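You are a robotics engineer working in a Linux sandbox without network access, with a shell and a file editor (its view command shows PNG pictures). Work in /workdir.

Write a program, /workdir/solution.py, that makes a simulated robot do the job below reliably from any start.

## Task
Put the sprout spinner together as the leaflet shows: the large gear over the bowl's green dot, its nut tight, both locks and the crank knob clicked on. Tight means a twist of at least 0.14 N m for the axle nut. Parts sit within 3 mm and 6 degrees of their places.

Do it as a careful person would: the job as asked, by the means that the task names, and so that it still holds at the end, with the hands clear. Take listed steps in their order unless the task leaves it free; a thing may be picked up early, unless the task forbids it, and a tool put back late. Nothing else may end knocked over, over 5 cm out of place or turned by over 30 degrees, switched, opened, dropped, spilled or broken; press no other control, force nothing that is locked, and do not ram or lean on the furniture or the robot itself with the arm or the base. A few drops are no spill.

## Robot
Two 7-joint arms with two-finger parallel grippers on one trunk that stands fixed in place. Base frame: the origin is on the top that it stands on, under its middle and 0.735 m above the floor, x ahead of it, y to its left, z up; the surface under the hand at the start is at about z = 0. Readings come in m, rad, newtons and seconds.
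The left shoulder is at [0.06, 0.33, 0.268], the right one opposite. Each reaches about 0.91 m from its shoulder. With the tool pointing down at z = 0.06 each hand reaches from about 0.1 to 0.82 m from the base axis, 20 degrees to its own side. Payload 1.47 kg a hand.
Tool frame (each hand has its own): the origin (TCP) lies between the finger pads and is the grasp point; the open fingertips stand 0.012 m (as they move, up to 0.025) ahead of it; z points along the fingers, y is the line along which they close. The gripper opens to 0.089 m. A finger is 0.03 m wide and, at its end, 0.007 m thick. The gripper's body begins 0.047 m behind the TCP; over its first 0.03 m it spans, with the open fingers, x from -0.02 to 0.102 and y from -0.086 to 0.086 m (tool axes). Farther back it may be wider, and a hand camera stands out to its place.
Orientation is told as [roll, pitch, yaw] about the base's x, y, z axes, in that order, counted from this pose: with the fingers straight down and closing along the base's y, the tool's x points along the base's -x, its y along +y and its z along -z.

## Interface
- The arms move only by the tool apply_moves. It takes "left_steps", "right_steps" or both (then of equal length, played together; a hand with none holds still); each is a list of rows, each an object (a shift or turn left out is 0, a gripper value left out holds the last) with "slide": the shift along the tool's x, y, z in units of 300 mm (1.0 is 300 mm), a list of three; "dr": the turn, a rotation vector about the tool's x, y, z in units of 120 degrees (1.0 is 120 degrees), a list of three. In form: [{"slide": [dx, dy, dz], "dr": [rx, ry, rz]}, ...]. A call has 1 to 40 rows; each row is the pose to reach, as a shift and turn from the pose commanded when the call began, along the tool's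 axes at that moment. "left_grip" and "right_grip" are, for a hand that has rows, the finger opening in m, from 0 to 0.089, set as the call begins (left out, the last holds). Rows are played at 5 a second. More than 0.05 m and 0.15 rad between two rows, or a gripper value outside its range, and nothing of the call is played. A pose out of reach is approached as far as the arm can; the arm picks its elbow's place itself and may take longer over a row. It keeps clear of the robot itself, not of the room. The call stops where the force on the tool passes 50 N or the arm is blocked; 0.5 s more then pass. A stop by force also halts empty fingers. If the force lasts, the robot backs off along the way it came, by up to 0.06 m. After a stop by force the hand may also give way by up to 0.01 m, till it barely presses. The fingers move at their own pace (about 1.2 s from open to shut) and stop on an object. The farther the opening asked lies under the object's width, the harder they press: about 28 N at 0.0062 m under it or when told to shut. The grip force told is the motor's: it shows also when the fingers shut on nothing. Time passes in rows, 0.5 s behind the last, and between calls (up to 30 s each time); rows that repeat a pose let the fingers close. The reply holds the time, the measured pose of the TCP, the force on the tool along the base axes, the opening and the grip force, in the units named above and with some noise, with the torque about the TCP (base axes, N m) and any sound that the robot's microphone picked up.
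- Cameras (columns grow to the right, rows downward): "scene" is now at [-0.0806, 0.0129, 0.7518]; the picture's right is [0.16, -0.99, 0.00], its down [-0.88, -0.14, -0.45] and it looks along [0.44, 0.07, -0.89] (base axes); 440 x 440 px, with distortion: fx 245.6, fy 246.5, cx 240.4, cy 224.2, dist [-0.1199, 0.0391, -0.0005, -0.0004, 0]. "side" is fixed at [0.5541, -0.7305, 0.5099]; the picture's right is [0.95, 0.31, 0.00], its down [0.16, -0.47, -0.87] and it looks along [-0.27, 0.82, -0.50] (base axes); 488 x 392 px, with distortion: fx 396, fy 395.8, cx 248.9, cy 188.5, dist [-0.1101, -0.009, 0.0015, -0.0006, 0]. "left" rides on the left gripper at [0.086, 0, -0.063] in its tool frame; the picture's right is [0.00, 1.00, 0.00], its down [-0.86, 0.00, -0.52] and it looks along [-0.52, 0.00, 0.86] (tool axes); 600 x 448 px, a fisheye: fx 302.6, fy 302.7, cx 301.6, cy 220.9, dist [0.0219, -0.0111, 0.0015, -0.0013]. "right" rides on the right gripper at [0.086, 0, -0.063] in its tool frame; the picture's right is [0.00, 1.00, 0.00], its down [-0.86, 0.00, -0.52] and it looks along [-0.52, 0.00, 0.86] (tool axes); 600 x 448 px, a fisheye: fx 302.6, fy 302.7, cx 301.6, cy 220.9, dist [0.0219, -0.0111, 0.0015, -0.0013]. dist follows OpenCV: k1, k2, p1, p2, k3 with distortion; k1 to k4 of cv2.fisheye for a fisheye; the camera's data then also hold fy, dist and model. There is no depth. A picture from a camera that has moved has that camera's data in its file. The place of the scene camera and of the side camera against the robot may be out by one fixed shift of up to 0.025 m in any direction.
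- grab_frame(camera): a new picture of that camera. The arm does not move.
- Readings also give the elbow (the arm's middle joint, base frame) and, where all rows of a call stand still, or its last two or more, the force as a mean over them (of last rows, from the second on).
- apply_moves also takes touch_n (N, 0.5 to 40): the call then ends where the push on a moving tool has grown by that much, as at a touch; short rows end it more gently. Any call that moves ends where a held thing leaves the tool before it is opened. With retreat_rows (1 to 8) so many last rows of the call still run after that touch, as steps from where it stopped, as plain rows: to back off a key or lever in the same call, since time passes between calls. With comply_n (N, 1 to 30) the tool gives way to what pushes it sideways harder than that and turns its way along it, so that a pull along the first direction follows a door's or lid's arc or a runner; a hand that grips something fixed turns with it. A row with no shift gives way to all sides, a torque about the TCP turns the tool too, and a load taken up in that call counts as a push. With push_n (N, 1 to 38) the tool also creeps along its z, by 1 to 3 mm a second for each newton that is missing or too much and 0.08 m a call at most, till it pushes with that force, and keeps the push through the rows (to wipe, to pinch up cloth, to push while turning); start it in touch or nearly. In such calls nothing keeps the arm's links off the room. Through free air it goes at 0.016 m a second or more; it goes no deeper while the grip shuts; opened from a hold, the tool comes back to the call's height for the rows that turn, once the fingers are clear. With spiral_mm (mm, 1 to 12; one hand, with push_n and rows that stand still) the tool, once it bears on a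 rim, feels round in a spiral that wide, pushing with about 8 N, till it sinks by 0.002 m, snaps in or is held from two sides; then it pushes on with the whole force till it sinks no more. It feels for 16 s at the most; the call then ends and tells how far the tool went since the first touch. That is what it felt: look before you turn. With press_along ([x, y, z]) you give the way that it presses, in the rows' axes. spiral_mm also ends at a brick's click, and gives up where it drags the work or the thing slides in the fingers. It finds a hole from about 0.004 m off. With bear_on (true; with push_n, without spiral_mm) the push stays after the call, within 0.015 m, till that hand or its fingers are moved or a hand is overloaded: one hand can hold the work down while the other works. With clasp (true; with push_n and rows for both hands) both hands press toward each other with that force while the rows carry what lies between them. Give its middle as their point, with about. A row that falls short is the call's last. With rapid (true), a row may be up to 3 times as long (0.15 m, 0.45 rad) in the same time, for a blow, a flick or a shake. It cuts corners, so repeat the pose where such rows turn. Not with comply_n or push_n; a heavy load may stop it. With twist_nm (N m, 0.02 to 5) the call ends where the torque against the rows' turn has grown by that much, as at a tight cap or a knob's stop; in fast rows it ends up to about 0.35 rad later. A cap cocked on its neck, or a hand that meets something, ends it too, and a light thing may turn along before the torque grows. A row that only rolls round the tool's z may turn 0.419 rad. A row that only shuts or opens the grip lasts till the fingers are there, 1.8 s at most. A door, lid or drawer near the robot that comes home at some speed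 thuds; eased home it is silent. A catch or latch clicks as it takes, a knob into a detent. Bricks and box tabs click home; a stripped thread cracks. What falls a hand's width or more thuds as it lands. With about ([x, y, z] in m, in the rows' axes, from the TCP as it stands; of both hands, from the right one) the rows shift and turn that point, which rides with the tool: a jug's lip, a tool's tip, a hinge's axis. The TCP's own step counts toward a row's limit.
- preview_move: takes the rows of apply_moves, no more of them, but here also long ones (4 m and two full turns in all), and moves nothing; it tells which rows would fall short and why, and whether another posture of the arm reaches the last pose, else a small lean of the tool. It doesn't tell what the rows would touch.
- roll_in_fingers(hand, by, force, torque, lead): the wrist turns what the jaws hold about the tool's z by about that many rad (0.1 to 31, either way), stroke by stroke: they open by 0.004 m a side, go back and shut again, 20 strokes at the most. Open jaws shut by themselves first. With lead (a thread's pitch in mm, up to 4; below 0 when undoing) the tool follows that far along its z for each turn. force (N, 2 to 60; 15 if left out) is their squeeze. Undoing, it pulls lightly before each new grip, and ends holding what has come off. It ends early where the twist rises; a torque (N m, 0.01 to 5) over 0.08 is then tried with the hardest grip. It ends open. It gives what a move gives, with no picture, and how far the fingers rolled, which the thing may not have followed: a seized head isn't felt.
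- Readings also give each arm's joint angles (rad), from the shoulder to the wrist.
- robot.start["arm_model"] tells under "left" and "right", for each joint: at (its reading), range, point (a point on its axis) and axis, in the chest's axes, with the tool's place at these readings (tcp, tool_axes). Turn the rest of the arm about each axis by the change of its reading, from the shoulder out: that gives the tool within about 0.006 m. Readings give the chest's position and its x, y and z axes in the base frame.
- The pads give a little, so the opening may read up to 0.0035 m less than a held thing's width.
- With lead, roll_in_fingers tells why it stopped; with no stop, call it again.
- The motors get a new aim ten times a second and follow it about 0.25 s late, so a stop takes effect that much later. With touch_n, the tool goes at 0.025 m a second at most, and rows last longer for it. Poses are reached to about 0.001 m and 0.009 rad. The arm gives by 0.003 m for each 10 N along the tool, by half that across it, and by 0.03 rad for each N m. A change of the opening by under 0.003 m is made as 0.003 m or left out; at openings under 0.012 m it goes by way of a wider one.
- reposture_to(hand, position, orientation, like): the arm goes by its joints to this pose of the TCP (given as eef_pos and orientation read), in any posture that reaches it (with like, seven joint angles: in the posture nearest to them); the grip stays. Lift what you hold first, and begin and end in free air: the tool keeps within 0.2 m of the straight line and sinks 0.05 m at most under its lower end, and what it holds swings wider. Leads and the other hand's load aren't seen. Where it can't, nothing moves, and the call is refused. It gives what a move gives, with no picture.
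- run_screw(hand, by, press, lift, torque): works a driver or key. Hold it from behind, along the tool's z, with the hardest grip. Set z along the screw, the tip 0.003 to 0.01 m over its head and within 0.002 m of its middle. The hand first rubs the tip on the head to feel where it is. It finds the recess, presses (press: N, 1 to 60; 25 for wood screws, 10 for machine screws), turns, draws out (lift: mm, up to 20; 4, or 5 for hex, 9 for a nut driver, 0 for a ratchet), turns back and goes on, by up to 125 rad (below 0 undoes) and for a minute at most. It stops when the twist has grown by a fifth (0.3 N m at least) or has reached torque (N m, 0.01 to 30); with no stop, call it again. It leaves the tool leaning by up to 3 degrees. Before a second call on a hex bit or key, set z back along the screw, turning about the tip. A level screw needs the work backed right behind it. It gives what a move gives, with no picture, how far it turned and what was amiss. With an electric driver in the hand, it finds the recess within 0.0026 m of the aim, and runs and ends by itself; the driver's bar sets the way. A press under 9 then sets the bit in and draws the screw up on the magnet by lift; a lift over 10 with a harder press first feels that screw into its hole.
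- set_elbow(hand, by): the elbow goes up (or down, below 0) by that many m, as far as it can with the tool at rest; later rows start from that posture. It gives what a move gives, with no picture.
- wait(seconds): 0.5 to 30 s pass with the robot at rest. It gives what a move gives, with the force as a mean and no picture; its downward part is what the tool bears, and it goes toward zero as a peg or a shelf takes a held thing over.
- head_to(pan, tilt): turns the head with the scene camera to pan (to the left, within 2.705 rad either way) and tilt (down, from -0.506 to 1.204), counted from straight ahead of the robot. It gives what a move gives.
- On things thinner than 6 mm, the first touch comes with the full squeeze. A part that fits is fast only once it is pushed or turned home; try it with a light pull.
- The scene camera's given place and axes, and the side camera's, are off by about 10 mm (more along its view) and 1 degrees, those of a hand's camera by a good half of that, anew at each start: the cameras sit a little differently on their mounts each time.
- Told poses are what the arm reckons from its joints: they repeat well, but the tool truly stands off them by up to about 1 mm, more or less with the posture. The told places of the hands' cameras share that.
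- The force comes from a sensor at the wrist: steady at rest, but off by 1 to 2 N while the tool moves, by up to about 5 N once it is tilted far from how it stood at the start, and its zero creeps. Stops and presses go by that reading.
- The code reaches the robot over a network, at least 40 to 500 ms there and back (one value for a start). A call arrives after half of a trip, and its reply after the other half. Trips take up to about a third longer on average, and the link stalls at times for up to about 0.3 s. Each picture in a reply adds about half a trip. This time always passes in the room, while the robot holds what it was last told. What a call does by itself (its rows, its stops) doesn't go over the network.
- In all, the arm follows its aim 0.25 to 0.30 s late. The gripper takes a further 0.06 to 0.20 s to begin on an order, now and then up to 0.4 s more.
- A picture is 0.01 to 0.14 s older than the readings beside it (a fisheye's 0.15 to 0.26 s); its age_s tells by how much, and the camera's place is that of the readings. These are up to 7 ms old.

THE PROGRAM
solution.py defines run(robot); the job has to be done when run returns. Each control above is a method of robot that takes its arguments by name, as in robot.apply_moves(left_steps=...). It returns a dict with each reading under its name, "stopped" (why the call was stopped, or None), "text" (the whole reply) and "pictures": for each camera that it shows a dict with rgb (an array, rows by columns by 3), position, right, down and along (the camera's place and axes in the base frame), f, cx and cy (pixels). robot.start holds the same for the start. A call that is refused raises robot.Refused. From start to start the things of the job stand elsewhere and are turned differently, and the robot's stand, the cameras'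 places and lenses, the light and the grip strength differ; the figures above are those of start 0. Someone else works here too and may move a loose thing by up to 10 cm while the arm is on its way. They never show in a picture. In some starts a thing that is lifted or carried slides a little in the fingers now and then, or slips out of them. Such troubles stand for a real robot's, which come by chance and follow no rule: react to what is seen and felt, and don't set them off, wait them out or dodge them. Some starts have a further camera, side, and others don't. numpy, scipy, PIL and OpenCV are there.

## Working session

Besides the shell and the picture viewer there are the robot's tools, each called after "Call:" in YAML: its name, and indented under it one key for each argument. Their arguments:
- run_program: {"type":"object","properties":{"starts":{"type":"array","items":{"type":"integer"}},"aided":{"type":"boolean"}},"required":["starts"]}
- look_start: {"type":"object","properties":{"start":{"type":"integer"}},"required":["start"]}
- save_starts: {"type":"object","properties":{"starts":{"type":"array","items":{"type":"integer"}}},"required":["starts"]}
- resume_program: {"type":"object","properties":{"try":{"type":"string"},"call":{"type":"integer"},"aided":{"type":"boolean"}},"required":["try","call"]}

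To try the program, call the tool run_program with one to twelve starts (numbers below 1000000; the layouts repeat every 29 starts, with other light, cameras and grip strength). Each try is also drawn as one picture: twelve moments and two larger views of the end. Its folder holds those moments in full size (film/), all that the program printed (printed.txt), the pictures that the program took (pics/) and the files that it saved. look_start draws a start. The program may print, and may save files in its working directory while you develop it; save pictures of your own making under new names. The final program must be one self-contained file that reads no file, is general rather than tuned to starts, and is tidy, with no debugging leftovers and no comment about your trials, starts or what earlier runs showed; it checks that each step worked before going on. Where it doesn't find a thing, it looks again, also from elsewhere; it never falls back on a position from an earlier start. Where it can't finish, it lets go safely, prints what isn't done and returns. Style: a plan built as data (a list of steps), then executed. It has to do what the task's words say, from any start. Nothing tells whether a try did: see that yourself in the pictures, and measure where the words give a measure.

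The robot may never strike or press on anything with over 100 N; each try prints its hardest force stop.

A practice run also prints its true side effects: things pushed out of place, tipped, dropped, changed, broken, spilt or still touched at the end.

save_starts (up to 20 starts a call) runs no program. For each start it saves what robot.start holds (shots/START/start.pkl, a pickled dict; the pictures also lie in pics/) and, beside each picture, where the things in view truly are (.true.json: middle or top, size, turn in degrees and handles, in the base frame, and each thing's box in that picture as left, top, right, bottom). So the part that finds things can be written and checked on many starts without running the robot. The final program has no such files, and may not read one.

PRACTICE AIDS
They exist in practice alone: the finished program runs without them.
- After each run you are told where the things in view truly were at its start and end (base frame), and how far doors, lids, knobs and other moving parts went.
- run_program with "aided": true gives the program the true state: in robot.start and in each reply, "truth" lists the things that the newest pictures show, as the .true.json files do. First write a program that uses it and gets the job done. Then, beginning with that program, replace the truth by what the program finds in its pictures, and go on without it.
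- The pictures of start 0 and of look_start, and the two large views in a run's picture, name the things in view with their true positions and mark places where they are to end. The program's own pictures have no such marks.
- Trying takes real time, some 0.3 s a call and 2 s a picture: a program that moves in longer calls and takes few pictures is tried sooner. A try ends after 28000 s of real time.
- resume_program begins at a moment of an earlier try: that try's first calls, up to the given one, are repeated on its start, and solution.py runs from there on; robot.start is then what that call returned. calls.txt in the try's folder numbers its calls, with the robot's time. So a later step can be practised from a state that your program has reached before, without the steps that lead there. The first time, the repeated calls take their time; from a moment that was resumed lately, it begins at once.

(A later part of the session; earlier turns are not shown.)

```bash
cd /workdir; cat dev/src/00_head.py dev/src/10_geometry.py dev/src/20_kinematics.py dev/src/30_parts.py
```

```text
"""Puts the sprout spinner together with two arms.

PLAN, at the end of this file, lists the leaflet's steps. For each step the robot finds the part in its hand
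cameras, plans a grip that suits both the part's resting place and its seat (setting it down in between where
none does), fits the part by feel and then checks it. Lengths are in metres unless a table says millimetres.
"""
import contextlib
import copy
import functools
import itertools
import math
import re
from dataclasses import dataclass, field

import cv2
import numpy as np
from scipy import ndimage
from scipy.linalg import block_diag
from scipy.spatial.transform import Rotation

MM = 0.001
DEG = math.pi / 180
X, Y, Z = np.eye(3)


class Trouble(Exception):
    """An action did not have the effect it should have."""


class Blocked(Trouble):
    """An arm does not get to a pose."""


class Lost(Trouble):
    """A part is not where it was thought to be."""
# ---------------------------------------------------------------- geometry

def length(v):
    return np.sqrt(dot(v, v))


def unit(v):
    return np.asarray(v, float) / np.maximum(length(v), 1e-12)[..., None]


def dot(a, b):
    return np.einsum('...i,...i', a, b)


def wrap(angle, period=2 * math.pi):
    return (angle + period / 2) % period - period / 2


def ramp(value, zero, one):
    """Goes from 0 to 1 while the value goes from `zero` to `one`."""
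    return np.clip((value - zero) / (one - zero), 0, 1)


def circle(count):
    return np.arange(count) * 2 * math.pi / count


def heading(angle):
    return np.stack([np.cos(angle), np.sin(angle), np.zeros_like(angle)], -1)


def turn(axis, angle):
    """Rotation matrices about one axis, for an angle or an array of them."""
    angle = np.asarray(angle, float)[..., None, None]
    x, y, z = unit(axis)
    k = np.array([[0, -z, y], [z, 0, -x], [-y, x, 0]])
    return np.eye(3) + np.sin(angle) * k + (1 - np.cos(angle)) * (k @ k)


def apply(R, v):
    return (R @ np.asarray(v)[..., None])[..., 0]


def angle_about(axis, a, b):
    """The turn about the axis that takes a toward b."""
    return np.arctan2(dot(axis, np.cross(a, b)), dot(a, b) - dot(a, axis) * dot(b, axis))


def angle_between(a, b):
    return math.acos(np.clip(unit(a) @ unit(b), -1, 1))


def pose(R=np.eye(3), p=np.zeros(3)):
    """Homogeneous matrices from rotations and positions."""
    T = np.zeros(np.broadcast_shapes(np.shape(R)[:-2], np.shape(p)[:-1]) + (4, 4))
    T[..., :3, :3], T[..., :3, 3], T[..., 3, 3] = R, p, 1
    return T


def shift(v):
    return pose(p=v)


def spin(axis, angle):
    return pose(turn(axis, angle))


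def twist(v):
    """The pose made of a shift v[:3] and a rotation vector v[3:]."""
    return pose(Rotation.from_rotvec(v[3:]).as_matrix(), v[:3])


def untwist(T):
    return np.r_[T[:3, 3], Rotation.from_matrix(T[:3, :3]).as_rotvec()]


def inverse(T):
    return np.linalg.inv(T)


def carry(T, points):
    """Points given in the frames T, in the frame that T is given in."""
    points = np.asarray(points, float)
    if points.ndim == 1:
        return apply(T[..., :3, :3], points) + T[..., :3, 3]
    return points @ T[..., :3, :3].swapaxes(-1, -2) + T[..., None, :3, 3]


def place_of(T):
    return T[..., :3, 3]


def axis_of(T):
    return T[..., :3, 2]


def yaw_of(T):
    return math.atan2(T[1, 0] - T[0, 1], T[0, 0] + T[1, 1])


def tilt_of(T):
    return angle_between(axis_of(T), Z)


def euler_angles(R):
    """Roll, pitch and yaw, also where the pitch is a right angle."""
    yaw = math.atan2(R[1, 0], R[0, 0])
    R = turn(Z, -yaw) @ R
    return [math.atan2(-R[1, 2], R[1, 1]), math.atan2(-R[2, 0], R[0, 0]), yaw]


def levelled(T):
    return pose(turn(Z, yaw_of(T)), place_of(T))


def squared(T):
    """The frame turned about its own z till its y is level."""
    return T @ spin(Z, angle_about(Z, Y, np.cross(T[2, :3], Z)))


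def about(point, T):
    """The motion T, made about a point instead of the origin."""
    return shift(point) @ T @ shift(-np.asarray(point))


def line(start, end, step, swing):
    """Poses from just after `start` to `end`, at most `step` and `swing` apart."""
    way = untwist(inverse(start) @ end)
    count = max(1, math.ceil(length(way[:3]) / step), math.ceil(length(way[3:]) / swing))
    return [start @ twist(way * (i + 1) / count) for i in range(count)]


@dataclass(frozen=True)
class Solid:
    """An upright frustum, in millimetres, drawn out to a rounded box by `core` and hollow if it has a `wall`."""
    z: tuple
    r: tuple
    at: tuple = (0, 0)
    core: tuple = (0, 0)
    wall: float = 0

    def distance(self, points):
        p = points / MM
        (z0, z1), (r0, r1) = self.z, self.r
        dx, dy = abs(p[..., 0] - self.at[0]) - self.core[0], abs(p[..., 1] - self.at[1]) - self.core[1]
        side = np.hypot(np.maximum(dx, 0), np.maximum(dy, 0)) + np.minimum(np.maximum(dx, dy), 0)
        side = side - r0 - (r1 - r0) * ramp(p[..., 2], z0, z1)
        if self.wall:
            side = np.maximum(side, -self.wall - side)
        end = np.maximum(z0 - p[..., 2], p[..., 2] - z1)
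        return (np.hypot(np.maximum(side, 0), np.maximum(end, 0)) + np.minimum(np.maximum(side, end), 0)) * MM

    def rims(self):
        """Points round the lower and the upper edge, and the outward direction at each."""
        (a, b), radius = self.core, max(self.r)
        steps = math.ceil(2 + 1.5 * math.sqrt(radius))
        cores, outs = [], []
        for quarter, (start, end) in enumerate(zip([(a, -b), (a, b), (-a, b), (-a, -b)],
                                                   [(a, b), (-a, b), (-a, -b), (a, -b)])):
            straight = np.linspace(start, end, math.ceil(math.dist(start, end) / 4), endpoint=False)
            cores += [*straight, *[end] * steps]
            outs += [quarter] * len(straight) + [quarter + i / steps for i in range(steps)]
        outs = heading(np.array(outs) * math.pi / 2)
        cores = np.c_[np.add(cores, self.at), np.zeros(len(outs))]
        return np.stack([(cores + r * outs + z * Z) * MM for z, r in zip(self.z, self.r)]), outs


def rod(z0, z1, r0, r1=None, **more):
    return Solid((z0, z1), (r0, r1 or r0), **more)
# ---------------------------------------------------------------- the robot's shape and kinematics

FINGERS_DOWN = np.diag([-1.0, 1.0, -1.0])
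WIDEST = 0.0888
PAD_HALF_WIDTH, PAD_LENGTH = 15 * MM, 32 * MM
JOINT_MARGINS = np.array([0.08, 0.08, 0.08, 0.04, 0.08, 0.08, 0.15])

# Balls that fill a finger: x, outward from the pad, back from the tip, radius (mm).
FINGER = [(x, out, 0.2, 0.2) for x in (-14.8, 14.8) for out in (0.8, 6.8)]
FINGER += [(x, 3.5, back, 3.5) for back in (3.5, 11) for x in (-11.5, -6, 0, 6, 11.5)]
FINGER += [(x, 6, back, 6) for back in (21, 29, 37) for x in (-9, 0, 9)]
FINGER += [(x, out, back, r) for out, back, r in ((9, 45, 9), (17, 55, 10), (26, 65, 11), (30, 75, 12)) for x in (-9, 9)]
# Balls that fill the gripper's body, its plug and its camera: x, y, z in the tool frame, radius (mm).
BODY = [(0, y, -76, 26) for y in (-30, 0, 30)] + [(0, y, z, 38) for y in (-22, 22) for z in (-110, -140)]
BODY += [(0, 0, -175, 46), (0, 0, -215, 48), (0, 0, -255, 50), (50, 0, -100, 18)]
BODY += [(-47, y, z, 15) for y in (-8, 8) for z in (-89, -108)]
BODY += [(x, y, z, 14) for x in (78, 94) for y in (-10, 10) for z in (-66, -88)]
HAND_BULK = np.array([(0, 0, -20, 65), (30, 0, -85, 90), (0, 0, -170, 60), (0, 0, -240, 60)]) * MM


def fingertip(gap):
    """How far the tips stand ahead of the TCP: the fingers swing on links as they open."""
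    return math.sqrt(0.055 ** 2 - (gap / 2 - 0.009) ** 2) - 0.0297


def finger_balls(gap):
    x, out, back, radius = np.array(FINGER).T * MM
    return np.concatenate([np.c_[x, side * (gap / 2 + out), fingertip(gap) - back, radius] for side in (-1, 1)])


def hand_balls(*gaps):
    return np.concatenate([np.array(BODY) * MM] + [finger_balls(gap) for gap in gaps])


def moved_balls(T, balls):
    centres = carry(T, balls[:, :3])
    return np.concatenate([centres, np.broadcast_to(balls[:, 3:], centres.shape[:-1] + (1,))], -1)


class Chain:
    """Kinematics of one arm. The inverse keeps the elbow upright over the line from shoulder to wrist."""

    def __init__(self, model, chest, axes):
        axes = np.array(axes)
        self.low, self.high = np.array(model['range']).T
        self.point = np.array(chest) + np.array(model['point']) @ axes
        self.axis = unit(np.array(model['axis']) @ axes)
        self.tool = pose(Rotation.from_matrix((np.array(model['tool_axes']) @ axes).T).as_matrix(),
                         np.array(chest) + np.array(model['tcp']) @ axes)
        to_zero = np.array(self.links(-np.array(model['at'])))
        self.point = apply(to_zero[:, :3, :3], self.point) + place_of(to_zero)
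        self.axis, self.tool = apply(to_zero[:, :3, :3], self.axis), to_zero[6] @ self.tool
        self.shoulder, _, upper, elbow, wrist, _, _ = self.point
        fore = wrist + dot(elbow - wrist, self.axis[4]) * self.axis[4]
        self.column = np.array([[*self.shoulder[:2], z, 0.058] for z in np.linspace(0.03, self.shoulder[2], 7)])
        out = self.axis[1] * np.sign(self.axis[1] @ self.shoulder)
        self.inner = [(1, self.shoulder + t * (upper - self.shoulder) - aside * out, 0.06)
                      for t, aside in ((0, 0), (0, 0.07), (0.3, 0.06), (0.45, 0), (0.7, 0))]
        self.outer = [(2, elbow + aside * out, 0.05) for aside in (-0.052, 0, 0.052)]
        self.outer += [(2, self.shoulder + 0.85 * (upper - self.shoulder) - 0.02 * out, 0.055)]
        self.outer += [(3, (elbow + fore) / 2 + 0.15 * (wrist - fore) + 0.065 * out, 0.04)]
        self.outer += [(3, fore + t * (wrist - fore) + aside * out, 0.055)
                       for t, aside in ((0.3, 0.035), (0.35, 0), (0.6, 0), (0.8, 0))]
        self.outer += [(4, wrist + aside * out, 0.05) for aside in (-0.02, 0.04)]

    def links(self, q):
        """For postures q, each link's motion away from the zero posture."""
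        motions = [about(self.point[j], spin(self.axis[j], q[..., j])) for j in range(7)]
        return list(itertools.accumulate(motions, np.matmul))

    def forward(self, q):
        return self.links(q)[6] @ self.tool

    def balls(self, q):
        """Balls that fill the upper arm, and balls that fill the arm from the elbow to the wrist."""
        links = self.links(q)
        return [np.concatenate([moved_balls(links[j], np.r_[p, r][None]) for j, p, r in group], -2)
                for group in (self.inner, self.outer)]

    def solve(self, tools, q7):
        """The postures that bring the wrist to its place for given last joints, and by how much each is askew."""
        a, (S, _, _, E, W, _, G) = self.axis, self.point
        hand = tools @ inverse(self.tool) @ about(G, spin(a[6], -q7))
        reach, pitch_axis, roll_axis = carry(hand, W) - S, hand[..., :3, :3] @ a[5], hand[..., :3, :3] @ a[6]
        with np.errstate(invalid='ignore'):
            bend = np.arccos((dot(reach, reach) - dot(W - E, W - E) - dot(E - S, E - S)) / (2 * length(W - E) * length(E - S)))
        q4 = angle_about(a[3], W - E, E - S) % (2 * math.pi) + bend
        q1 = angle_about(a[0], E - S, reach)
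        q2 = angle_about(a[1], turn(a[3], q4) @ (W - E) + E - S, apply(turn(a[0], -q1), reach))
        to_forearm = turn(a[3], -q4) @ turn(a[1], -q2) @ turn(a[0], -q1)
        pitch_axis, roll_axis = apply(to_forearm, pitch_axis), apply(to_forearm, roll_axis)
        q5 = angle_about(a[4], a[5], pitch_axis)
        q6 = angle_about(a[5], a[6], apply(turn(a[4], -q5), roll_axis))
        return np.stack(np.broadcast_arrays(q1, q2, 0, q4, q5, q6, q7), -1), pitch_axis @ a[4]

    def strain(self, q):
        """How awkward postures are: wrist twisted, arm stretched, joints near their ends. Infinite out of range."""
        room = np.minimum(q - self.low, self.high - q)
        strain = 0.3 * q[..., 4] ** 2 + 0.8 * ramp(q[..., 5], 0.2, -0.4)
        strain += 3 * ramp(q[..., 3], 1.0, 0.4) ** 2 + 2 * (ramp(room, 0.35, 0) ** 2).sum(-1)
        return np.where((room > JOINT_MARGINS).all(-1) & (abs(q[..., 4]) < 2), strain, np.inf)

    def postures(self, tools):
        """The easiest posture for each tool pose; NaN where there is none."""
        q7 = np.linspace(self.low[6], self.high[6], 33)
        askew = self.solve(tools[:, None], q7)[1]
        which, at = np.nonzero(askew[:, :-1] * askew[:, 1:] < 0)
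        before, after = askew[which, at], askew[which, at + 1]
        found, askew = self.solve(tools[which], q7[at] + (q7[1] - q7[0]) * before / (before - after))
        strain, best = np.where(abs(askew) < 0.01, self.strain(found), np.inf), np.full((len(tools), 7), np.nan)
        for i in np.argsort(-strain):
            if np.isfinite(strain[i]):
                best[which[i]] = found[i]
        return best

    def posture(self, tool):
        q = self.postures(tool[None])[0]
        return q if np.isfinite(q).all() else None
# ---------------------------------------------------------------- the parts

@dataclass(frozen=True)
class Ring:
    """A level circular edge, in millimetres, notched to some `depth` if it has `teeth`."""
    z: float
    r: float
    at: tuple = (0, 0)
    teeth: int = 0
    depth: float = 0

    @property
    def centre(self):
        return np.array([*self.at, self.z]) * MM

    def outline(self):
        """Points on the edge, and the stretch of edge that each stands for."""
        if self.teeth:
            angles = (np.arange(self.teeth)[:, None] + [-0.35, -0.25, -0.1, 0.1, 0.25, 0.35]).ravel() / self.teeth
            radii = self.r - self.depth * np.tile([1, 0.55, 0, 0, 0.55, 1], self.teeth)
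        else:
            angles = np.linspace(0, 1, 4 * math.ceil(2 + 1.5 * math.sqrt(self.r)), endpoint=False)
            radii = np.full(len(angles), self.r)
        corners = self.centre + radii[:, None] * heading(2 * math.pi * angles) * MM
        stretches = np.roll(corners, -1, 0) - corners
        return corners + stretches / 2 * bool(self.teeth), stretches


@dataclass(frozen=True)
class Band:
    """The stretch of a part that the fingers close on, in millimetres."""
    z: tuple
    width: float
    at: tuple = (0, 0)


@dataclass(frozen=True, eq=False)
class Kind:
    """The shape of a part, upright as in the finished spinner, with the origin in the middle of its foot.

    `marks` are spots of another colour (x, y, z, radius) that tell which way the part is turned. `lying` are the tilts,
    in degrees, at which it can rest on its side.
    """
    name: str
    colour: str
    solids: tuple
    band: Band = None
    rings: tuple = ()
    metal: tuple = ()
    marks: tuple = ()
    lying: tuple = ()
    eared: bool = False

    def skin(self):
        """Points on the part's edges, as balls without a size."""
        points = np.concatenate([s.rims[0].reshape(-1, 3) for s in self.solids + self.metal])
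        return np.c_[points, np.zeros(len(points))]

    def height(self):
        return max(s.z[1] for s in self.solids) * MM

    def middle(self):
        return Z * self.height / 2

    def radius(self):
        return max(max(s.r) for s in self.solids) * MM

    def extent(self):
        return length(self.skin[:, :3] - self.middle).max()

    @property
    def small(self):
        return self.radius < 0.02

    @property
    def teeth(self):
        return max([ring.teeth for ring in self.rings], default=0)

    def distance(self, points):
        return np.min([s.distance(points) for s in self.solids + self.metal], 0)

    def shows(self, points, eye):
        """Which points on the part the part itself does not hide from the eye."""
        sight = points + np.array([2.5, 5, 9, 14, 22])[:, None, None] * MM * unit(eye - points)
        return np.all([solid.distance(sight) > -0.4 * MM for solid in self.solids], (0, 1))


EARS = ((92, 0), (-92, 0))
AXLE = (0, -48)
CRANK = (25, 0)
GREEN_DOT = np.array([0, -72, 44]) * MM
BOWL_MOUTH = rod(85, 85.5, 73)

BOWL = Kind('bowl', 'white',
            (rod(0, 85.5, 64, 79, wall=5.3), *[rod(79.5, 85.5, 0.5, at=(x, 0), core=(12, 11)) for x in (-90, 90)]),
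            rings=(Ring(85.5, 79), Ring(85.5, 73.7)),
            metal=tuple(rod(85.5, 103, 3.75, at=ear) for ear in EARS), eared=True)
BASKET = Kind('basket', 'green', (rod(0, 60, 56, 67, wall=4), rod(0, 4, 56), rod(0, 20, 8.8), rod(20, 26, 4.3)),
              Band((5, 20), 17.6), rings=(Ring(60, 67), Ring(60, 63.3), Ring(20, 9)))
DISC = Kind('drive disc', 'white', (rod(6, 10, 67), rod(0, 6, 60), rod(10, 20, 7.5)),
            Band((22, 46), 9.4), rings=(Ring(9.8, 67), Ring(45.8, 4.7)), metal=(rod(20, 46, 4.6),))
LID = Kind('lid', 'blue',
           (rod(0, 2.4, 79), rod(2.4, 4, 79, 77.6), rod(4, 29, 1, at=(0, 33), core=(24, 5)),
            *[rod(0, 4, 11, at=ear) for ear in EARS], rod(0, 4, 0.5, core=(88, 8.5))),
           Band((6, 29), 12, at=(0, 33)), rings=(Ring(4, 5.5), *[Ring(4, 4.7, ear) for ear in EARS]),
           metal=(rod(4, 17.5, 5, at=AXLE), rod(17.5, 29, 3.4, at=AXLE)), marks=((*AXLE, 19, 4.5),), eared=True)
LOCK = Kind('lock', 'red', (rod(0, 18, 9), rod(18, 20, 9, 7.3)),
            Band((0, 18), 18), rings=(Ring(18, 9), Ring(20, 7.3), Ring(0, 9), Ring(0, 4.5)), lying=(90,))
SMALL_GEAR = Kind('small gear', 'yellow', (rod(0, 8, 14.5), rod(8, 19, 9.4)), Band((8, 19), 18.8), lying=(112,),
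                  rings=(Ring(19, 9.4), Ring(19, 4.5), Ring(0, 5), *[Ring(z, 15, teeth=10, depth=5.4) for z in (0, 8)]))
LARGE_GEAR = Kind('large gear', 'orange', (rod(0, 8, 37), rod(8, 14, 11)), Band((0, 8), 74.4),
                  rings=(Ring(14, 11), Ring(14, 5), Ring(0, 5.5), *[Ring(z, 37.3, teeth=28, depth=5.2) for z in (0, 8)]),
                  metal=(rod(8, 21, 3, at=CRANK),), marks=((*CRANK, 10, 2.8), (*CRANK, 21, 3)))
NUT = Kind('nut', 'white', (rod(12, 24.3, 12.3), rod(24.3, 26, 12.3, 11), rod(0, 12, 6.75)),
           Band((12, 24.3), 24.8), rings=(Ring(24.3, 12.3), Ring(12, 12.3), Ring(0, 6.75), Ring(0, 3.6)), lying=(90, 65))
KNOB = Kind('knob', 'black', (rod(0, 10, 6.75), rod(10, 28, 6.75, 9.3), rod(28, 39, 9.3, 9.5), rod(39, 44, 9.5, 6.5)),
            Band((25, 40), 19), lying=(90,))
PARTS = (BOWL, BASKET, LID, LARGE_GEAR, DISC, SMALL_GEAR, LOCK, LOCK, NUT, KNOB)
CLICKING = (LOCK, KNOB)


@dataclass(eq=False)
class Thing:
    """A part or a fixture at its pose. That of a part that has `fallen` is only a guess."""
    kind: Kind
    pose: np.ndarray
    fallen: bool = False

    @property
    def middle(self):
        return carry(self.pose, self.kind.middle)

    @property
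    def box(self):
        points = carry(self.pose, self.kind.skin[:, :3])
        return points.min(0), points.max(0)

    @property
    def bottom(self):
        return self.box[0][2]
```

```bash
cd /workdir; cat dev/src/40_views.py dev/src/50_fitting.py
```

```text
# ---------------------------------------------------------------- pictures

WOOD = np.array([0.21, -0.27])
CHROMA_BINS = np.arange(-1, 1.01, 0.02)

# How much a pixel has each colour, from its log red/green (a) and log blue/green (b) against a grey thing.
COLOURS = {
    'wood': lambda a, b: ramp(a, 0.07, 0.12) * ramp(a, 0.55, 0.42) * ramp(b, -0.08, -0.14) * ramp(b, -0.72, -0.6),
    'board': lambda a, b: ramp(b - a, 0.14, 0.22) * ramp(b - a, 0.85, 0.65) * ramp(b, -0.02, 0.04),
    'blue': lambda a, b: ramp(b - a, 0.55, 0.95) * ramp(b, 0.15, 0.3),
    'green': lambda a, b: ramp(np.maximum(a, b), -0.1, -0.3),
    'yellow': lambda a, b: ramp(b + 1.6 * a, -0.08, -0.25) * ramp(a, -0.1, 0.05) * ramp(b, -0.15, -0.3),
    'orange': lambda a, b: ramp(a, 0.38, 0.6) * ramp(b, -0.25, -0.45) * ramp(a + 0.4 * b, 0, 0.15),
    'red': lambda a, b: ramp(a, 0.35, 0.7) * ramp(b + 0.25 * a, -0.2, 0.05),
    'white': lambda a, b: ramp(a, 0.16, 0.07) * ramp(b - a, 0.24, 0.1) * ramp(a, -0.18, -0.1),
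    'black': lambda a, b: ramp(a - b, 0.5, 0.25) * ramp(a - b, -0.42, -0.26),
}


@dataclass(eq=False)
class Camera:
    """What has been learnt about a camera: how it sits on its mount, how far its hand stands off the told place, and
    its colour cast."""
    mount: np.ndarray = field(default_factory=pose)
    offset: np.ndarray = field(default_factory=lambda: np.zeros(3))
    table_colours: np.ndarray = field(default_factory=lambda: np.zeros((len(CHROMA_BINS) - 1,) * 2))

    @property
    def cast(self):
        peak = np.unravel_index(ndimage.gaussian_filter(self.table_colours, 2).argmax(), self.table_colours.shape)
        return CHROMA_BINS[list(peak)] + 0.01 - WOOD


def sample(image, uv):
    uv = np.asarray(uv, np.float32)
    flat = uv.reshape(-1, uv.shape[-2], 2)
    values = cv2.remap(image, flat[..., 0], flat[..., 1], cv2.INTER_LINEAR)
    return values.reshape(uv.shape[:-1] + image.shape[2:])


def disk(radius):
    return cv2.getStructuringElement(cv2.MORPH_ELLIPSE, (2 * round(radius) + 1,) * 2)


def told_frame(picture):
    axes = Rotation.from_matrix(np.array([picture[k] for k in ('right', 'down', 'along')]).T)
    return pose(axes.as_matrix(), picture['position'])


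class View:
    """One picture, with the robot's own limbs masked out."""

    def __init__(self, picture, camera, robot_balls):
        self.camera, self.lens = camera, {k: v for k, v in picture.items() if k != 'rgb'}
        self.told = told_frame(picture)
        self.fisheye = picture.get('model') == 'fisheye'
        self.rgb = picture['rgb']
        self.smooth = cv2.GaussianBlur(self.rgb.astype(np.float32), (0, 0), 0.75)
        self.chroma = np.log((self.smooth[..., ::2] + 4) / (self.smooth[..., 1:2] + 4))
        self.robot_balls, self.maps = robot_balls, {}
        self.mask_robot()

    def mask_robot(self):
        balls, self.seen = self.robot_balls, np.ones(self.rgb.shape[:2], np.float32)
        rows, columns = np.indices(self.seen.shape)
        off_centre = np.hypot(columns - self.lens['cx'], rows - self.lens['cy']) / self.lens['f']
        if self.fisheye:
            self.seen[(off_centre > 1.07) | (rows > 0.86 * len(rows))] = 0
        local = carry(inverse(self.frame), balls[:, :3])
        ahead = local[:, 2] > np.maximum(1.5 * balls[:, 3], 0.4 * length(local))
        sizes = 1.2 * self.lens['f'] * balls[:, 3] / (length(local) if self.fisheye else local[:, 2]) + 2
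        for (u, v), size in zip(self.project(balls[ahead, :3]), sizes[ahead]):
            cv2.circle(self.seen, (round(u), round(v)), round(size), 0, -1)
        self.seen = cv2.erode(self.seen, disk(2), borderValue=0)

    @property
    def frame(self):
        return shift(self.camera.offset) @ self.told @ self.camera.mount

    @property
    def eye(self):
        return place_of(self.frame)

    def project(self, points):
        local = (points - self.eye) @ self.frame[:3, :3]
        aside = np.maximum(length(local[..., :2]), 1e-9)
        angle, k = np.arctan2(aside, local[..., 2]), self.lens['dist']
        if self.fisheye:
            radius = angle * np.polyval([k[3], k[2], k[1], k[0], 1], np.minimum(angle, 1.3) ** 2)
        else:
            slope = np.tan(np.minimum(angle, 1.5))
            radius = slope * np.polyval([k[4], k[1], k[0], 1], np.minimum(slope, 1.3) ** 2)
        focal, centre = [self.lens['f'], self.lens['fy']], [self.lens['cx'], self.lens['cy']]
        return local[..., :2] * (radius / aside)[..., None] * focal + centre

    def scale(self, point):
        """Pixels per metre at a point."""
        return self.lens['f'] / length(point - self.eye)

    def sees(self, points):
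        return sample(self.seen, self.project(np.atleast_2d(points))) > 0.99

    def learn_cast(self, table_points):
        """Counts the warm colours on the table top; the commonest is the wood's."""
        chroma = sample(self.chroma, self.project(table_points))[self.sees(table_points)]
        warm = chroma[chroma[:, 0] - chroma[:, 1] > 0.3]
        self.camera.table_colours += np.histogram2d(*warm.T, [CHROMA_BINS] * 2)[0]

    def colour(self, name, closing=0):
        """A map from 0 to 1 of a colour, with notches up to `closing` pixels in radius filled."""
        if (name, closing) not in self.maps:
            if closing:
                share = cv2.morphologyEx(self.colour(name), cv2.MORPH_CLOSE, disk(closing))
            elif name == 'dark':
                light = np.log(self.smooth.max(-1) + 4)
                share = ramp(cv2.morphologyEx(light, cv2.MORPH_BLACKHAT, np.ones((71, 71))), 0.5, 1.1) * ramp(light, 4.3, 3.8)
            elif name == 'bare':
                share = np.maximum(self.colour('wood'), self.colour('board'))
            else:
                share = COLOURS[name](*np.moveaxis(self.chroma - self.camera.cast, -1, 0))
                share *= {'white': 1 - self.colour('dark'), 'black': self.colour('dark')}.get(name, 1)
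            self.maps[name, closing] = share.astype(np.float32)
        return self.maps[name, closing]

    def silhouette(self, solids, T, grow=0):
        mask = np.zeros(self.seen.shape, np.uint8)
        for solid in solids:
            uv = np.clip(self.project(carry(T, solid.rims[0].reshape(-1, 3))), -2000, 2000)
            cv2.fillConvexPoly(mask, cv2.convexHull((uv * 16).astype(np.int32)), 1, shift=4)
        return cv2.dilate(mask, disk(grow)) if grow else mask

    def without(self, hiders, window=None):
        """This view less the pixels that show any of these things, and less all outside the mouth of a `window` bowl."""
        view = copy.copy(self)
        view.seen = self.seen * self.silhouette([BOWL_MOUTH], window.pose) if window else self.seen.copy()
        for thing in hiders:
            view.seen[self.silhouette(thing.kind.solids + thing.kind.metal, thing.pose, 2) > 0] = 0
        return view
# ---------------------------------------------------------------- fitting shapes to pictures

PROFILE_STEP = 0.5
VIEW_PLAY = 0.5 * MM
COARSE, FINE = (10, 7, 5), (3, 2, 2, 1.5)


def solid_outline(solid, eye):
    """Points on a solid's outline as seen from the eye, and the stretch of outline that each stands for."""
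    rims, outs = solid.rims
    facing = dot(outs + Z * (solid.r[0] - solid.r[1]) / (solid.z[1] - solid.z[0]), eye - rims[0])
    points, stretches = [], []
    for rim, end_shows in zip(rims, (eye[2] < rims[0, 0, 2], eye[2] > rims[1, 0, 2])):
        on_outline = (facing > 0) != end_shows
        points.append(rim[on_outline])
        stretches.append((np.roll(rim, -1, 0) - np.roll(rim, 1, 0))[on_outline] / 2)
    count = math.ceil(math.sqrt(solid.z[1] - solid.z[0]))
    for i in np.flatnonzero((facing > 0) != np.roll(facing > 0, 1)):
        low, high = rims[:, i] + (rims[:, i - 1] - rims[:, i]) * facing[i] / (facing[i] - facing[i - 1])
        points.append(low + (high - low) * (np.arange(count)[:, None] + 0.5) / count)
        stretches.append(np.tile((high - low) / count, (count, 1)))
    return np.concatenate(points), np.concatenate(stretches)


class Edges:
    """Where a part at a given pose should show edges in a view, and where the picture has them.

    A wide search takes only the outline. A narrow one adds the rings, with real teeth in place of a gear's outline.
    """

    def __init__(self, kind, T, view, reach):
        eye = carry(inverse(T), view.eye)
        rings = [ring for ring in kind.rings if reach <= 4 and (
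            not ring.teeth or reach <= 3 and unit(eye - ring.centre)[2] * (1 if ring.z else -1) > 0.45)]
        solids = kind.solids[any(ring.teeth for ring in rings):]
        pieces = [(*solid_outline(s, eye), s.rims[0].mean((0, 1)), True) for s in solids]
        pieces += [(*ring.outline, ring.centre, False) for ring in rings]
        points, stretches = (np.concatenate([piece[i] for piece in pieces]) for i in (0, 1))
        centres, outer = (np.repeat([piece[i] for piece in pieces], [len(piece[0]) for piece in pieces], 0) for i in (2, 3))
        uv, ahead, inside = view.project(carry(T, np.stack([points, points + 0.01 * stretches, centres])))
        normal = unit((ahead - uv)[:, ::-1] * [1, -1])
        normal *= np.where(dot(normal, uv - inside) < 0, -1, 1)[:, None]
        shows = sample(view.silhouette(kind.solids, T), uv + 2 * normal) == 0
        shows[~outer] = kind.shows(points[~outer], eye)
        keep = shows & (sample(view.seen, uv) > 0.99)
        self.view, self.points = view, carry(T, points[keep])
        self.uv, self.normal, self.outer = uv[keep], normal[keep], outer[keep]
        self.pixels, self.expected = 100 * length(ahead - uv)[keep], 100 * length(ahead - uv)[shows].sum()
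        self.teeth = bool(kind.teeth)
        self.colour = view.colour(kind.colour, round(4 * MM * view.scale(place_of(T))) * self.teeth)

    def evidence(self, contrast, step):
        """How much like the part's edge it is, if the picture has this contrast and its colour ends this much."""
        sharp = contrast / (contrast + 0.12)
        return np.where(self.outer[:, None], 0.8 * step if self.teeth else sharp * (0.35 + 0.9 * np.maximum(step, -0.3)), sharp)

    def slid(self, shifts, blur):
        """The evidence for all edges together, within `blur` pixels, after each of these shifts in the picture."""
        inner, outer = (self.uv[:, None] + side * blur * self.normal[:, None] + shifts for side in (-1, 1))
        a, b = sample(self.view.smooth, inner), sample(self.view.smooth, outer)
        contrast = length(a - b) / ((a + b).mean(-1) + 60)
        return self.pixels @ self.evidence(contrast, sample(self.colour, inner) - sample(self.colour, outer))

    def search(self, reach):
        along = np.arange(-reach - 3, reach + 3.01, PROFILE_STEP)
        uv = self.uv[:, None] + along[:, None] * self.normal[:, None]
        aside = self.normal[:, None, ::-1] * [1, -1]
        rgb = sum(sample(self.view.smooth, uv + k * aside) for k in (-1.2, 0, 1.2)) / 3
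        slope = length(rgb[:, 7:-5] - rgb[:, 5:-7]) / (rgb.mean((1, 2))[:, None] + 30)
        step = -ndimage.gaussian_filter1d(sample(self.colour, uv), 3, axis=1, order=1)[:, 6:-6] * 8
        signal = np.where(self.outer[:, None] & self.teeth, step, slope)
        evidence = self.evidence(slope, step) * (signal >= ndimage.maximum_filter1d(signal, 3, axis=1))
        along, rows = along[6:-6], np.arange(len(uv))
        best = np.clip(np.argmax(evidence * np.exp(-0.5 * (along / reach) ** 2), 1), 1, len(along) - 2)
        before, peak, after = (signal[rows, best + k] for k in (-1, 0, 1))
        between = np.clip(0.5 * (after - before) / np.maximum(2 * peak - before - after, 1e-6), -1, 1)
        self.offset = along[best] + PROFILE_STEP * between
        self.strength = np.maximum(evidence[rows, best], 0)
        self.match = self.strength * np.exp(-0.5 * (self.offset / 1.2) ** 2)

    def gradient(self):
        """Pixels that each edge point moves outward for each metre that it moves along the base axes."""
        moved = self.view.project(self.points + 1e-5 * np.eye(3)[:, None])
        return dot(moved - self.uv, self.normal).T / 1e-5


@dataclass
class Fit:
    pose: np.ndarray
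    quality: float = 0.0
    share_seen: float = 0.0


def slack(across, up=0.0, tilt=0.0, yaw=0.0):
    """How far a guess may be off, in millimetres and degrees."""
    return np.array([across * MM, across * MM, up * MM, tilt * DEG, tilt * DEG, yaw * DEG]) + 1e-6


def fit(kind, guess, views, leeway, reaches=COARSE + FINE, axes=np.eye(3), camera=None):
    """Moves a part from the guess, within a leeway along and about `axes`, till its edges lie on those in the views.

    `reaches` are the pixels searched in each round. A `camera`, if given, has its mount fitted too. Each of several
    views may see the part shifted a little, since the arms stand slightly off their told poses.
    """
    pivot, count = carry(guess, kind.middle), len(views)
    play = VIEW_PLAY * (0.4 if camera else 1) if count > 1 else 1e-6
    prior = block_diag(axes, axes, np.eye(6 + 3 * count)) / np.r_[leeway, [4 * MM] * 3, [0.01] * 3, [play] * 3 * count]
    prior = prior @ prior.T
    state, result = np.r_[np.zeros(6), untwist(camera.mount) if camera else np.zeros(6), np.zeros(3 * count)], Fit(guess)
    for reach in reaches:
        edges = [Edges(kind, shift(own) @ result.pose, view, reach) for view, own in zip(views, state[12:].reshape(-1, 3))]
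        found = [e for e in edges if len(e.points)]
        if not found:
            return Fit(guess)
        jacobian = []
        for e in found:
            e.search(reach)
            g, lens = e.gradient(), e.view.frame[:3, :3]
            part = np.c_[g, np.cross(e.points - carry(result.pose, kind.middle), g)]
            mount = -np.c_[g @ lens, np.cross(e.points - e.view.eye, g) @ lens]
            jacobian.append(np.hstack([part, mount * (e.view.camera is camera), *(g * (other is e) for other in edges)]))
        jacobian = np.concatenate(jacobian)
        offset, strength, pixels, match = (np.concatenate([getattr(e, name) for e in found])
                                           for name in ('offset', 'strength', 'pixels', 'match'))
        change = np.zeros(len(state))
        for spread in (reach, reach / 2.5, reach / 5):
            weight = strength ** 2 * pixels / 3 / (1 + ((offset - jacobian @ change) / spread) ** 2)
            change = np.linalg.solve(jacobian.T * weight @ jacobian + prior, jacobian.T * weight @ offset - prior @ state)
        state += change
        if camera:
            camera.mount = twist(state[6:12])
        result = Fit(about(pivot, twist(state[:6])) @ guess, match @ pixels / pixels.sum(),
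                     pixels.sum() / sum(e.expected for e in edges))
    return result


def scan(kind, guesses, views, step, reach=4):
    """Slides each guess over the table, by up to eight steps, and gives the pose whose edges suit the pictures best."""
    offsets = step * np.array([(x, y, 0) for x in range(-8, 9) for y in range(-8, 9) if math.hypot(x, y) <= 8])
    best = Fit(guesses[0])
    for T in guesses:
        middle, evidence, pixels = carry(T, kind.middle), np.zeros(len(offsets)), 1
        for view in views:
            edges = Edges(kind, T, view, reach)
            if len(edges.points):
                shifts = view.project(middle + offsets) - view.project(middle)
                evidence += edges.slid(shifts, max(0.8 * step * view.scale(middle), 1))
                pixels += edges.pixels.sum()
        if evidence.max() / pixels > best.quality:
            best = Fit(shift(offsets[evidence.argmax()]) @ T, evidence.max() / pixels)
    return best.pose


def spot_evidence(view, colour, centre, radius):
    """How much a spot stands out from most of what lies round it, the more so if it is a gap in the given colour."""
    rings = view.project(centre) + np.array([0.35, 1.9])[:, None, None] * heading(circle(12))[:, :2] * radius * view.scale(centre)
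    (inner, outer), (gap, around) = sample(view.smooth, rings), sample(view.colour(colour), rings)
    contrast = np.percentile(length(np.log((inner.mean(0) + 20) / (outer + 20))), 35)
    return view.sees(centre)[0] * (contrast + (1 - gap.mean()) * np.percentile(around, 35))


def mark_evidence(kind, T, views):
    """The turns of a part that look alike but for its marks, and how well the marks show for each."""
    options = T @ spin(Z, circle(kind.teeth or 2))
    return options, np.array([sum(spot_evidence(view, kind.colour, carry(option, mark[:3]), mark[3])
                                  for view in views for mark in np.array(kind.marks) * MM) for option in options])


def turned_to_ears(kind, T, views):
    angles = circle(180)
    points = carry(T, 0.093 * heading(angles) + Z * kind.rings[0].z * MM)
    colour = sum(sample(view.colour(kind.colour) * view.seen, view.project(points)) for view in views)
    colour = ndimage.gaussian_filter1d(colour, 2, mode='wrap')
    return T @ spin(Z, angles[np.argmax(colour * np.roll(colour, 90))])
```

```bash
cd /workdir; cat dev/src/55_finding.py dev/src/60_room.py
```

```text
# ---------------------------------------------------------------- finding parts

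SEARCH_CELL = 0.004
BOARD_TOP = 0.01


def search_grid(low, high, z):
    xs, ys = (np.arange(a, b, SEARCH_CELL) for a, b in zip(low[:2], high[:2]))
    return np.stack(np.broadcast_arrays(xs[:, None], ys, z), -1)


def disk_mean(image, inner, outer):
    """The mean of a map on the search grid over a ring round each cell."""
    steps = np.arange(-math.ceil(outer / SEARCH_CELL), math.ceil(outer / SEARCH_CELL) + 1) * SEARCH_CELL
    radii = np.hypot(steps[:, None], steps)
    kernel = ((radii >= inner) & (radii <= outer)).astype(np.float32)
    return cv2.filter2D(image, -1, kernel / kernel.sum(), borderType=cv2.BORDER_CONSTANT)


def sightings(kind, views, low, high, height=None):
    """Places that show a patch of the part's colour and size on bare table, as (likeness, place), the best first."""
    grid = search_grid(low, high, height or (0.015 if kind.height < 0.05 else 0.8 * kind.height))
    outside = kind.extent + 3 * MM if kind.small else kind.radius + 0.01
    total, weights = 0, 0
    for view in views:
        uv = view.project(grid)
        visible = sample(view.seen, uv)
        own, bare = (sample(view.colour(name), uv) * visible for name in (kind.colour, 'bare'))
        seen, seen_around = disk_mean(visible, 0, 0.85 * kind.radius), disk_mean(visible, outside, outside + 0.012) + 1e-3
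        inside = disk_mean(own, 0, 0.85 * kind.radius) / np.maximum(seen, 0.5)
        own, bare = (disk_mean(share, outside, outside + 0.012) / seen_around for share in (own, bare))
        weight = seen * (0.4 / length(grid - view.eye)) ** 4
        total += weight * inside * (1 - own) * (0.15 + 0.85 * bare ** 2)
        weights += weight
    likeness = ndimage.gaussian_filter(total / (weights + 0.05), 0.7)
    peaks = (likeness == ndimage.maximum_filter(likeness, round(2 * kind.extent / SEARCH_CELL))) & (likeness > 0.03)
    return sorted(zip(likeness[peaks], grid[peaks]), key=lambda sighting: -sighting[0])


def find_boards(views, low, high):
    grid = search_grid(low, high, BOARD_TOP)
    total, weights = 0, 0
    for view in views:
        uv = view.project(grid)
        board, wood, seen = (sample(image, uv) for image in (view.colour('board'), view.colour('wood'), view.seen))
        weight = seen * (0.4 / length(grid - view.eye)) ** 4
        total, weights = total + weight * board, weights + weight * np.maximum(wood + board, 0.6)
    patches = cv2.morphologyEx(np.uint8(total / (weights + 0.02) > 0.5), cv2.MORPH_OPEN, disk(2))
    boards = []
    for outline in cv2.findContours(cv2.morphologyEx(patches, cv2.MORPH_CLOSE, disk(8)), cv2.RETR_EXTERNAL,
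                                    cv2.CHAIN_APPROX_SIMPLE)[0]:
        if cv2.contourArea(outline) * SEARCH_CELL ** 2 > 0.02:
            centre, size, angle = cv2.minAreaRect(outline[..., ::-1].copy())
            shape = rod(0, BOARD_TOP / MM, 0.5, core=tuple((np.array(size) + 1) * SEARCH_CELL / MM / 2))
            boards.append(Thing(Kind('board', 'board', (shape,)),
                                pose(turn(Z, angle * DEG), np.r_[low[:2] + np.array(centre) * SEARCH_CELL, 0])))
    return boards


def board_distance(boards, places):
    """How far places lie outside the nearest board; less than zero on one."""
    distance = np.full(np.shape(places)[:-1], np.inf)
    for board in boards:
        shape = board.kind.solids[0]
        beyond = abs(carry(inverse(board.pose), places)[..., :2]) - np.array(shape.core) * MM
        distance = np.minimum(distance, length(np.maximum(beyond, 0)) + np.minimum(beyond.max(-1), 0))
    return distance


def ground_at(boards, places):
    return BOARD_TOP * (board_distance(boards, places) < 0)


def resting_pose(kind, R, place, ground):
    """The part, turned by R, with its middle over the place and its lowest point on the ground."""
    T = pose(R, place - R @ kind.middle)
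    return shift(Z * (ground - Thing(kind, T).bottom)) @ T


def attitude(tilt, azimuth):
    return turn(Z, azimuth) @ turn(Y, tilt)


def implausibility(kind, T, boards):
    """From 0 to 1: how far a pose is from lying on the table, on a board, or over the edge of one."""
    skin = carry(T, kind.skin[:, :3])
    outside = board_distance(boards, skin)
    sunk = (BOARD_TOP * (outside < -4 * MM) - skin[:, 2]).max()
    afloat = (skin[:, 2] - BOARD_TOP * (outside < 4 * MM)).min()
    leaning = abs(tilt_of(T) / DEG - np.array([0, 180, *kind.lying])).min() * (abs(outside).min() > 4 * MM)
    return max(ramp(sunk, 1 * MM, 3.5 * MM), ramp(afloat, 1.5 * MM, 7 * MM), 0.7 * ramp(leaning, 8, 25))


def coverage(kind, T, view):
    """The share of a part's outline that is filled with its colour."""
    shape = view.silhouette(kind.solids, T) * view.seen
    return (view.colour(kind.colour) * shape).sum() / (shape.sum() + 30)


def refine(kind, T, views, leeway, rough=True):
    """A close fit from a rough or a near one, with the part turned the right way about its axis."""
    if kind.eared and rough:
        T = turned_to_ears(kind, T, views)
    if kind is not LARGE_GEAR:
        T = fit(kind, T, views, leeway, (8, 6, 4) if rough and not kind.small else (4, 4)).pose
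    if kind.teeth:
        T = scan(kind, T @ spin(Z, circle(5) / kind.teeth), views, 0.8 * MM, 3)
    found = fit(kind, T, views, leeway, (3, *FINE))
    if kind.marks:
        options, evidence = mark_evidence(kind, found.pose, views)
        found.pose = options[evidence.argmax()]
    found.quality *= 0.5 + 0.5 * ramp(max(coverage(kind, found.pose, view) for view in views), 0.2, 0.6)
    found.quality *= ramp(found.share_seen, 0.1, 0.6)
    return found


def rough_poses(kind, place, views, boards):
    """The likeliest poses of a part near a place, for each way in which it might lie, and whether it leans."""
    step = (1.2 if kind.small else 2.5) * MM

    def best(tilts, azimuths, ground):
        return scan(kind, [resting_pose(kind, attitude(tilt * DEG, azimuth), place, ground)
                           for tilt in tilts for azimuth in azimuths], views, step)

    if kind is BOWL:
        yield best([0], [0], 0), False
        return
    by_edge = abs(board_distance(boards, place)) < kind.extent + 0.012
    for ground in (0, BOARD_TOP) if by_edge else (ground_at(boards, place),):
        level = [best([tilt], [0], ground) for tilt in (0, 180)]
        for tilt in kind.lying:
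            lying = best([tilt], circle(24), ground)
            level += [lying, best([tilt], [angle_about(Z, -X, axis_of(lying))], ground)]
        yield from itertools.product(level, (False, True))
    if by_edge and kind.small:
        yield from ((best(tilts, circle(12), 0), True) for tilts in ((25, 45), (135, 155), (75,), (105,)))
    elif by_edge:
        away = circle(24)[np.argmax(board_distance(boards, place + 0.01 * heading(circle(24))))]
        yield from ((best([math.degrees(BOARD_TOP / (span * kind.radius))], [away], 0), True) for span in (1.1, 1.7))


def recognise(kind, place, views, boards):
    """The best fit of a part near a place. Its quality also counts how well the part would be supported."""
    fits = []
    for guess, leaning in rough_poses(kind, place, views, boards):
        fits.append(refine(kind, guess, views, slack(3, 3 * leaning, 10 * leaning, 10)))
        fits[-1].quality *= (1 - 0.12 * leaning) * (1 - 0.4 * implausibility(kind, fits[-1].pose, boards))
    return max(fits, key=lambda found: found.quality)


def recognise_aloft(kind, centre, views):
    """The best fit of a part that may lie in any way in or on the spinner, from two views or more."""
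    seen = [sighting for height in np.arange(0.04, 0.135, 0.006)
            for sighting in sightings(kind, views, centre - 0.12, centre + 0.12, height)[:1]]
    places = [place for _, place in sorted(seen, key=lambda sighting: -sighting[0])[:2 if kind.small else 8:1 if kind.small else 3]]
    tilts = [0, 45, 135, 180, *kind.lying] if kind.small else [0, 12, 25, 40]
    guesses = [scan(kind, [shift(place) @ pose(attitude(tilt * DEG, azimuth)) @ shift(-kind.middle)
                           for azimuth in circle(16 if tilt % 180 else 1)], views, (1.2 if kind.small else 2.5) * MM)
               for place in places for tilt in tilts]
    return max([refine(kind, guess, views, slack(3, 5, 12, 10)) for guess in guesses] + [Fit(pose())],
               key=lambda found: found.quality)


def hole_evidence(kind, T, views):
    """Above zero where the ends in view show the bore at the part's foot, below zero where at its top."""
    evidence = 0
    for view, (end, outward) in itertools.product(views, ((0, -1), (kind.height, 1))):
        facing = outward * unit(carry(inverse(T), view.eye) - end * Z)[2]
        rings = [carry(T, end * Z + radius * heading(circle(16))) for radius in (1.5 * MM, 3 * MM, 6.3 * MM)]
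        if facing > 0.45 and view.sees(rings[2]).all():
            light = np.log(sample(view.smooth, view.project(np.array(rings)))[..., 0] + 8)
            darker = np.median(light[2]) - np.percentile(light[:2], 30)
            evidence -= outward * facing * np.clip(darker / 0.25 - 1, -1, 1)
    return evidence
# ---------------------------------------------------------------- the room

CELL = 0.01
CORNER = np.array([-0.5, -1.2, 0])
GROUND = np.moveaxis(np.indices((140, 240, 1))[..., 0], 0, -1) * CELL + CORNER
WORK_STRIP = GROUND[(abs(GROUND[..., 0] - 0.3) < 0.2) & (abs(GROUND[..., 1]) < 0.7)]
ROBOT_HALF_WIDTH = 0.465
TALLEST = 0.29
FAR = 0.08

FLANGE = Kind('flange', 'white', (rod(0, 14, 67),))
POLE = Kind('pole', 'black', (rod(0, 130, 50), rod(50, 130, 1, core=(110, 28)), rod(130, 800, 35, 120, at=(-20, 0))))
POLE_BALLS = np.array([(0, 0, z, 50) for z in range(10, 400, 40)] + [(x, 0, 90, 48) for x in (-90, -45, 45, 90)]) * MM


def cell_of(points):
    return (points - CORNER) / CELL


def bare_ground(view, things):
    """For each cell of the ground, whether the view has it in sight, and whether it shows table or a known thing."""
    known = sum(view.silhouette(thing.kind.solids + thing.kind.metal, thing.pose, 6) for thing in things) > 0
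    uv = view.project(GROUND)
    seen = sample(view.seen, uv) > 0.99
    return seen, seen & (sample(np.maximum(view.colour('bare'), known), uv) > 0.4)


def main_patches(mask):
    patches, _ = ndimage.label(mask)
    sizes = np.bincount(patches.ravel())
    return mask & (sizes > 0.2 * sizes[1:].max(initial=0))[patches]


class Room:
    """What stands on and round the table besides the known things, carved out along the lines of sight to bare table.

    Walls are taken to rise wherever the table ends, less a `margin`.
    """

    def __init__(self, views, things, margin):
        seen, bare = zip(*(bare_ground(view, things) for view in views))
        table = ndimage.binary_opening(ndimage.binary_closing(2 * np.sum(bare, 0) > np.sum(seen, 0)), iterations=2)
        self.table = main_patches(table & (GROUND[..., 0] > 0.05))
        if not self.table.any():
            raise Trouble('the table is not in view')
        raised = ndimage.binary_opening(~self.table & (GROUND[..., 0] > 0.14), np.ones((5, 5)))
        heights = TALLEST * ndimage.binary_dilation(raised, mask=~self.table, iterations=3)
        for view, mask in zip(views, bare):
            landings = (mask & self.table).astype(np.float32)
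            for z in np.arange(0.02, min(TALLEST, view.eye[2] - 0.05), 0.02):
                landing = view.eye + (GROUND + z * Z - view.eye) * view.eye[2] / (view.eye[2] - z)
                heights = np.where(sample(landings, cell_of(landing)[..., 1::-1]) > 0.99, np.minimum(heights, z), heights)
        self.heights = np.where(self.within_walls(margin), ndimage.grey_closing(ndimage.grey_opening(heights, 2), 3), 1.0)
        levels = np.arange(0, TALLEST + 0.2, CELL)
        self.field = (ndimage.distance_transform_edt(self.heights[..., None] <= levels) - 0.5) * CELL

    def within_walls(self, margin):
        x, y = GROUND[..., 0], GROUND[..., 1]
        hull = cv2.fillConvexPoly(np.zeros(x.shape, np.uint8), cv2.convexHull(np.int32(np.argwhere(self.table)[:, ::-1])), 1)
        hull[x[:, 0] < 0.35] = hull[abs(x[:, 0] - 0.25) < 0.1].any(0)
        return (cv2.erode(hull, disk(margin / CELL)) > 0) | (abs(y) < ROBOT_HALF_WIDTH) & (x < 0.5)

    def distance(self, points):
        return ndimage.map_coordinates(self.field, np.moveaxis(cell_of(points), -1, 0), order=1, mode='nearest')
```

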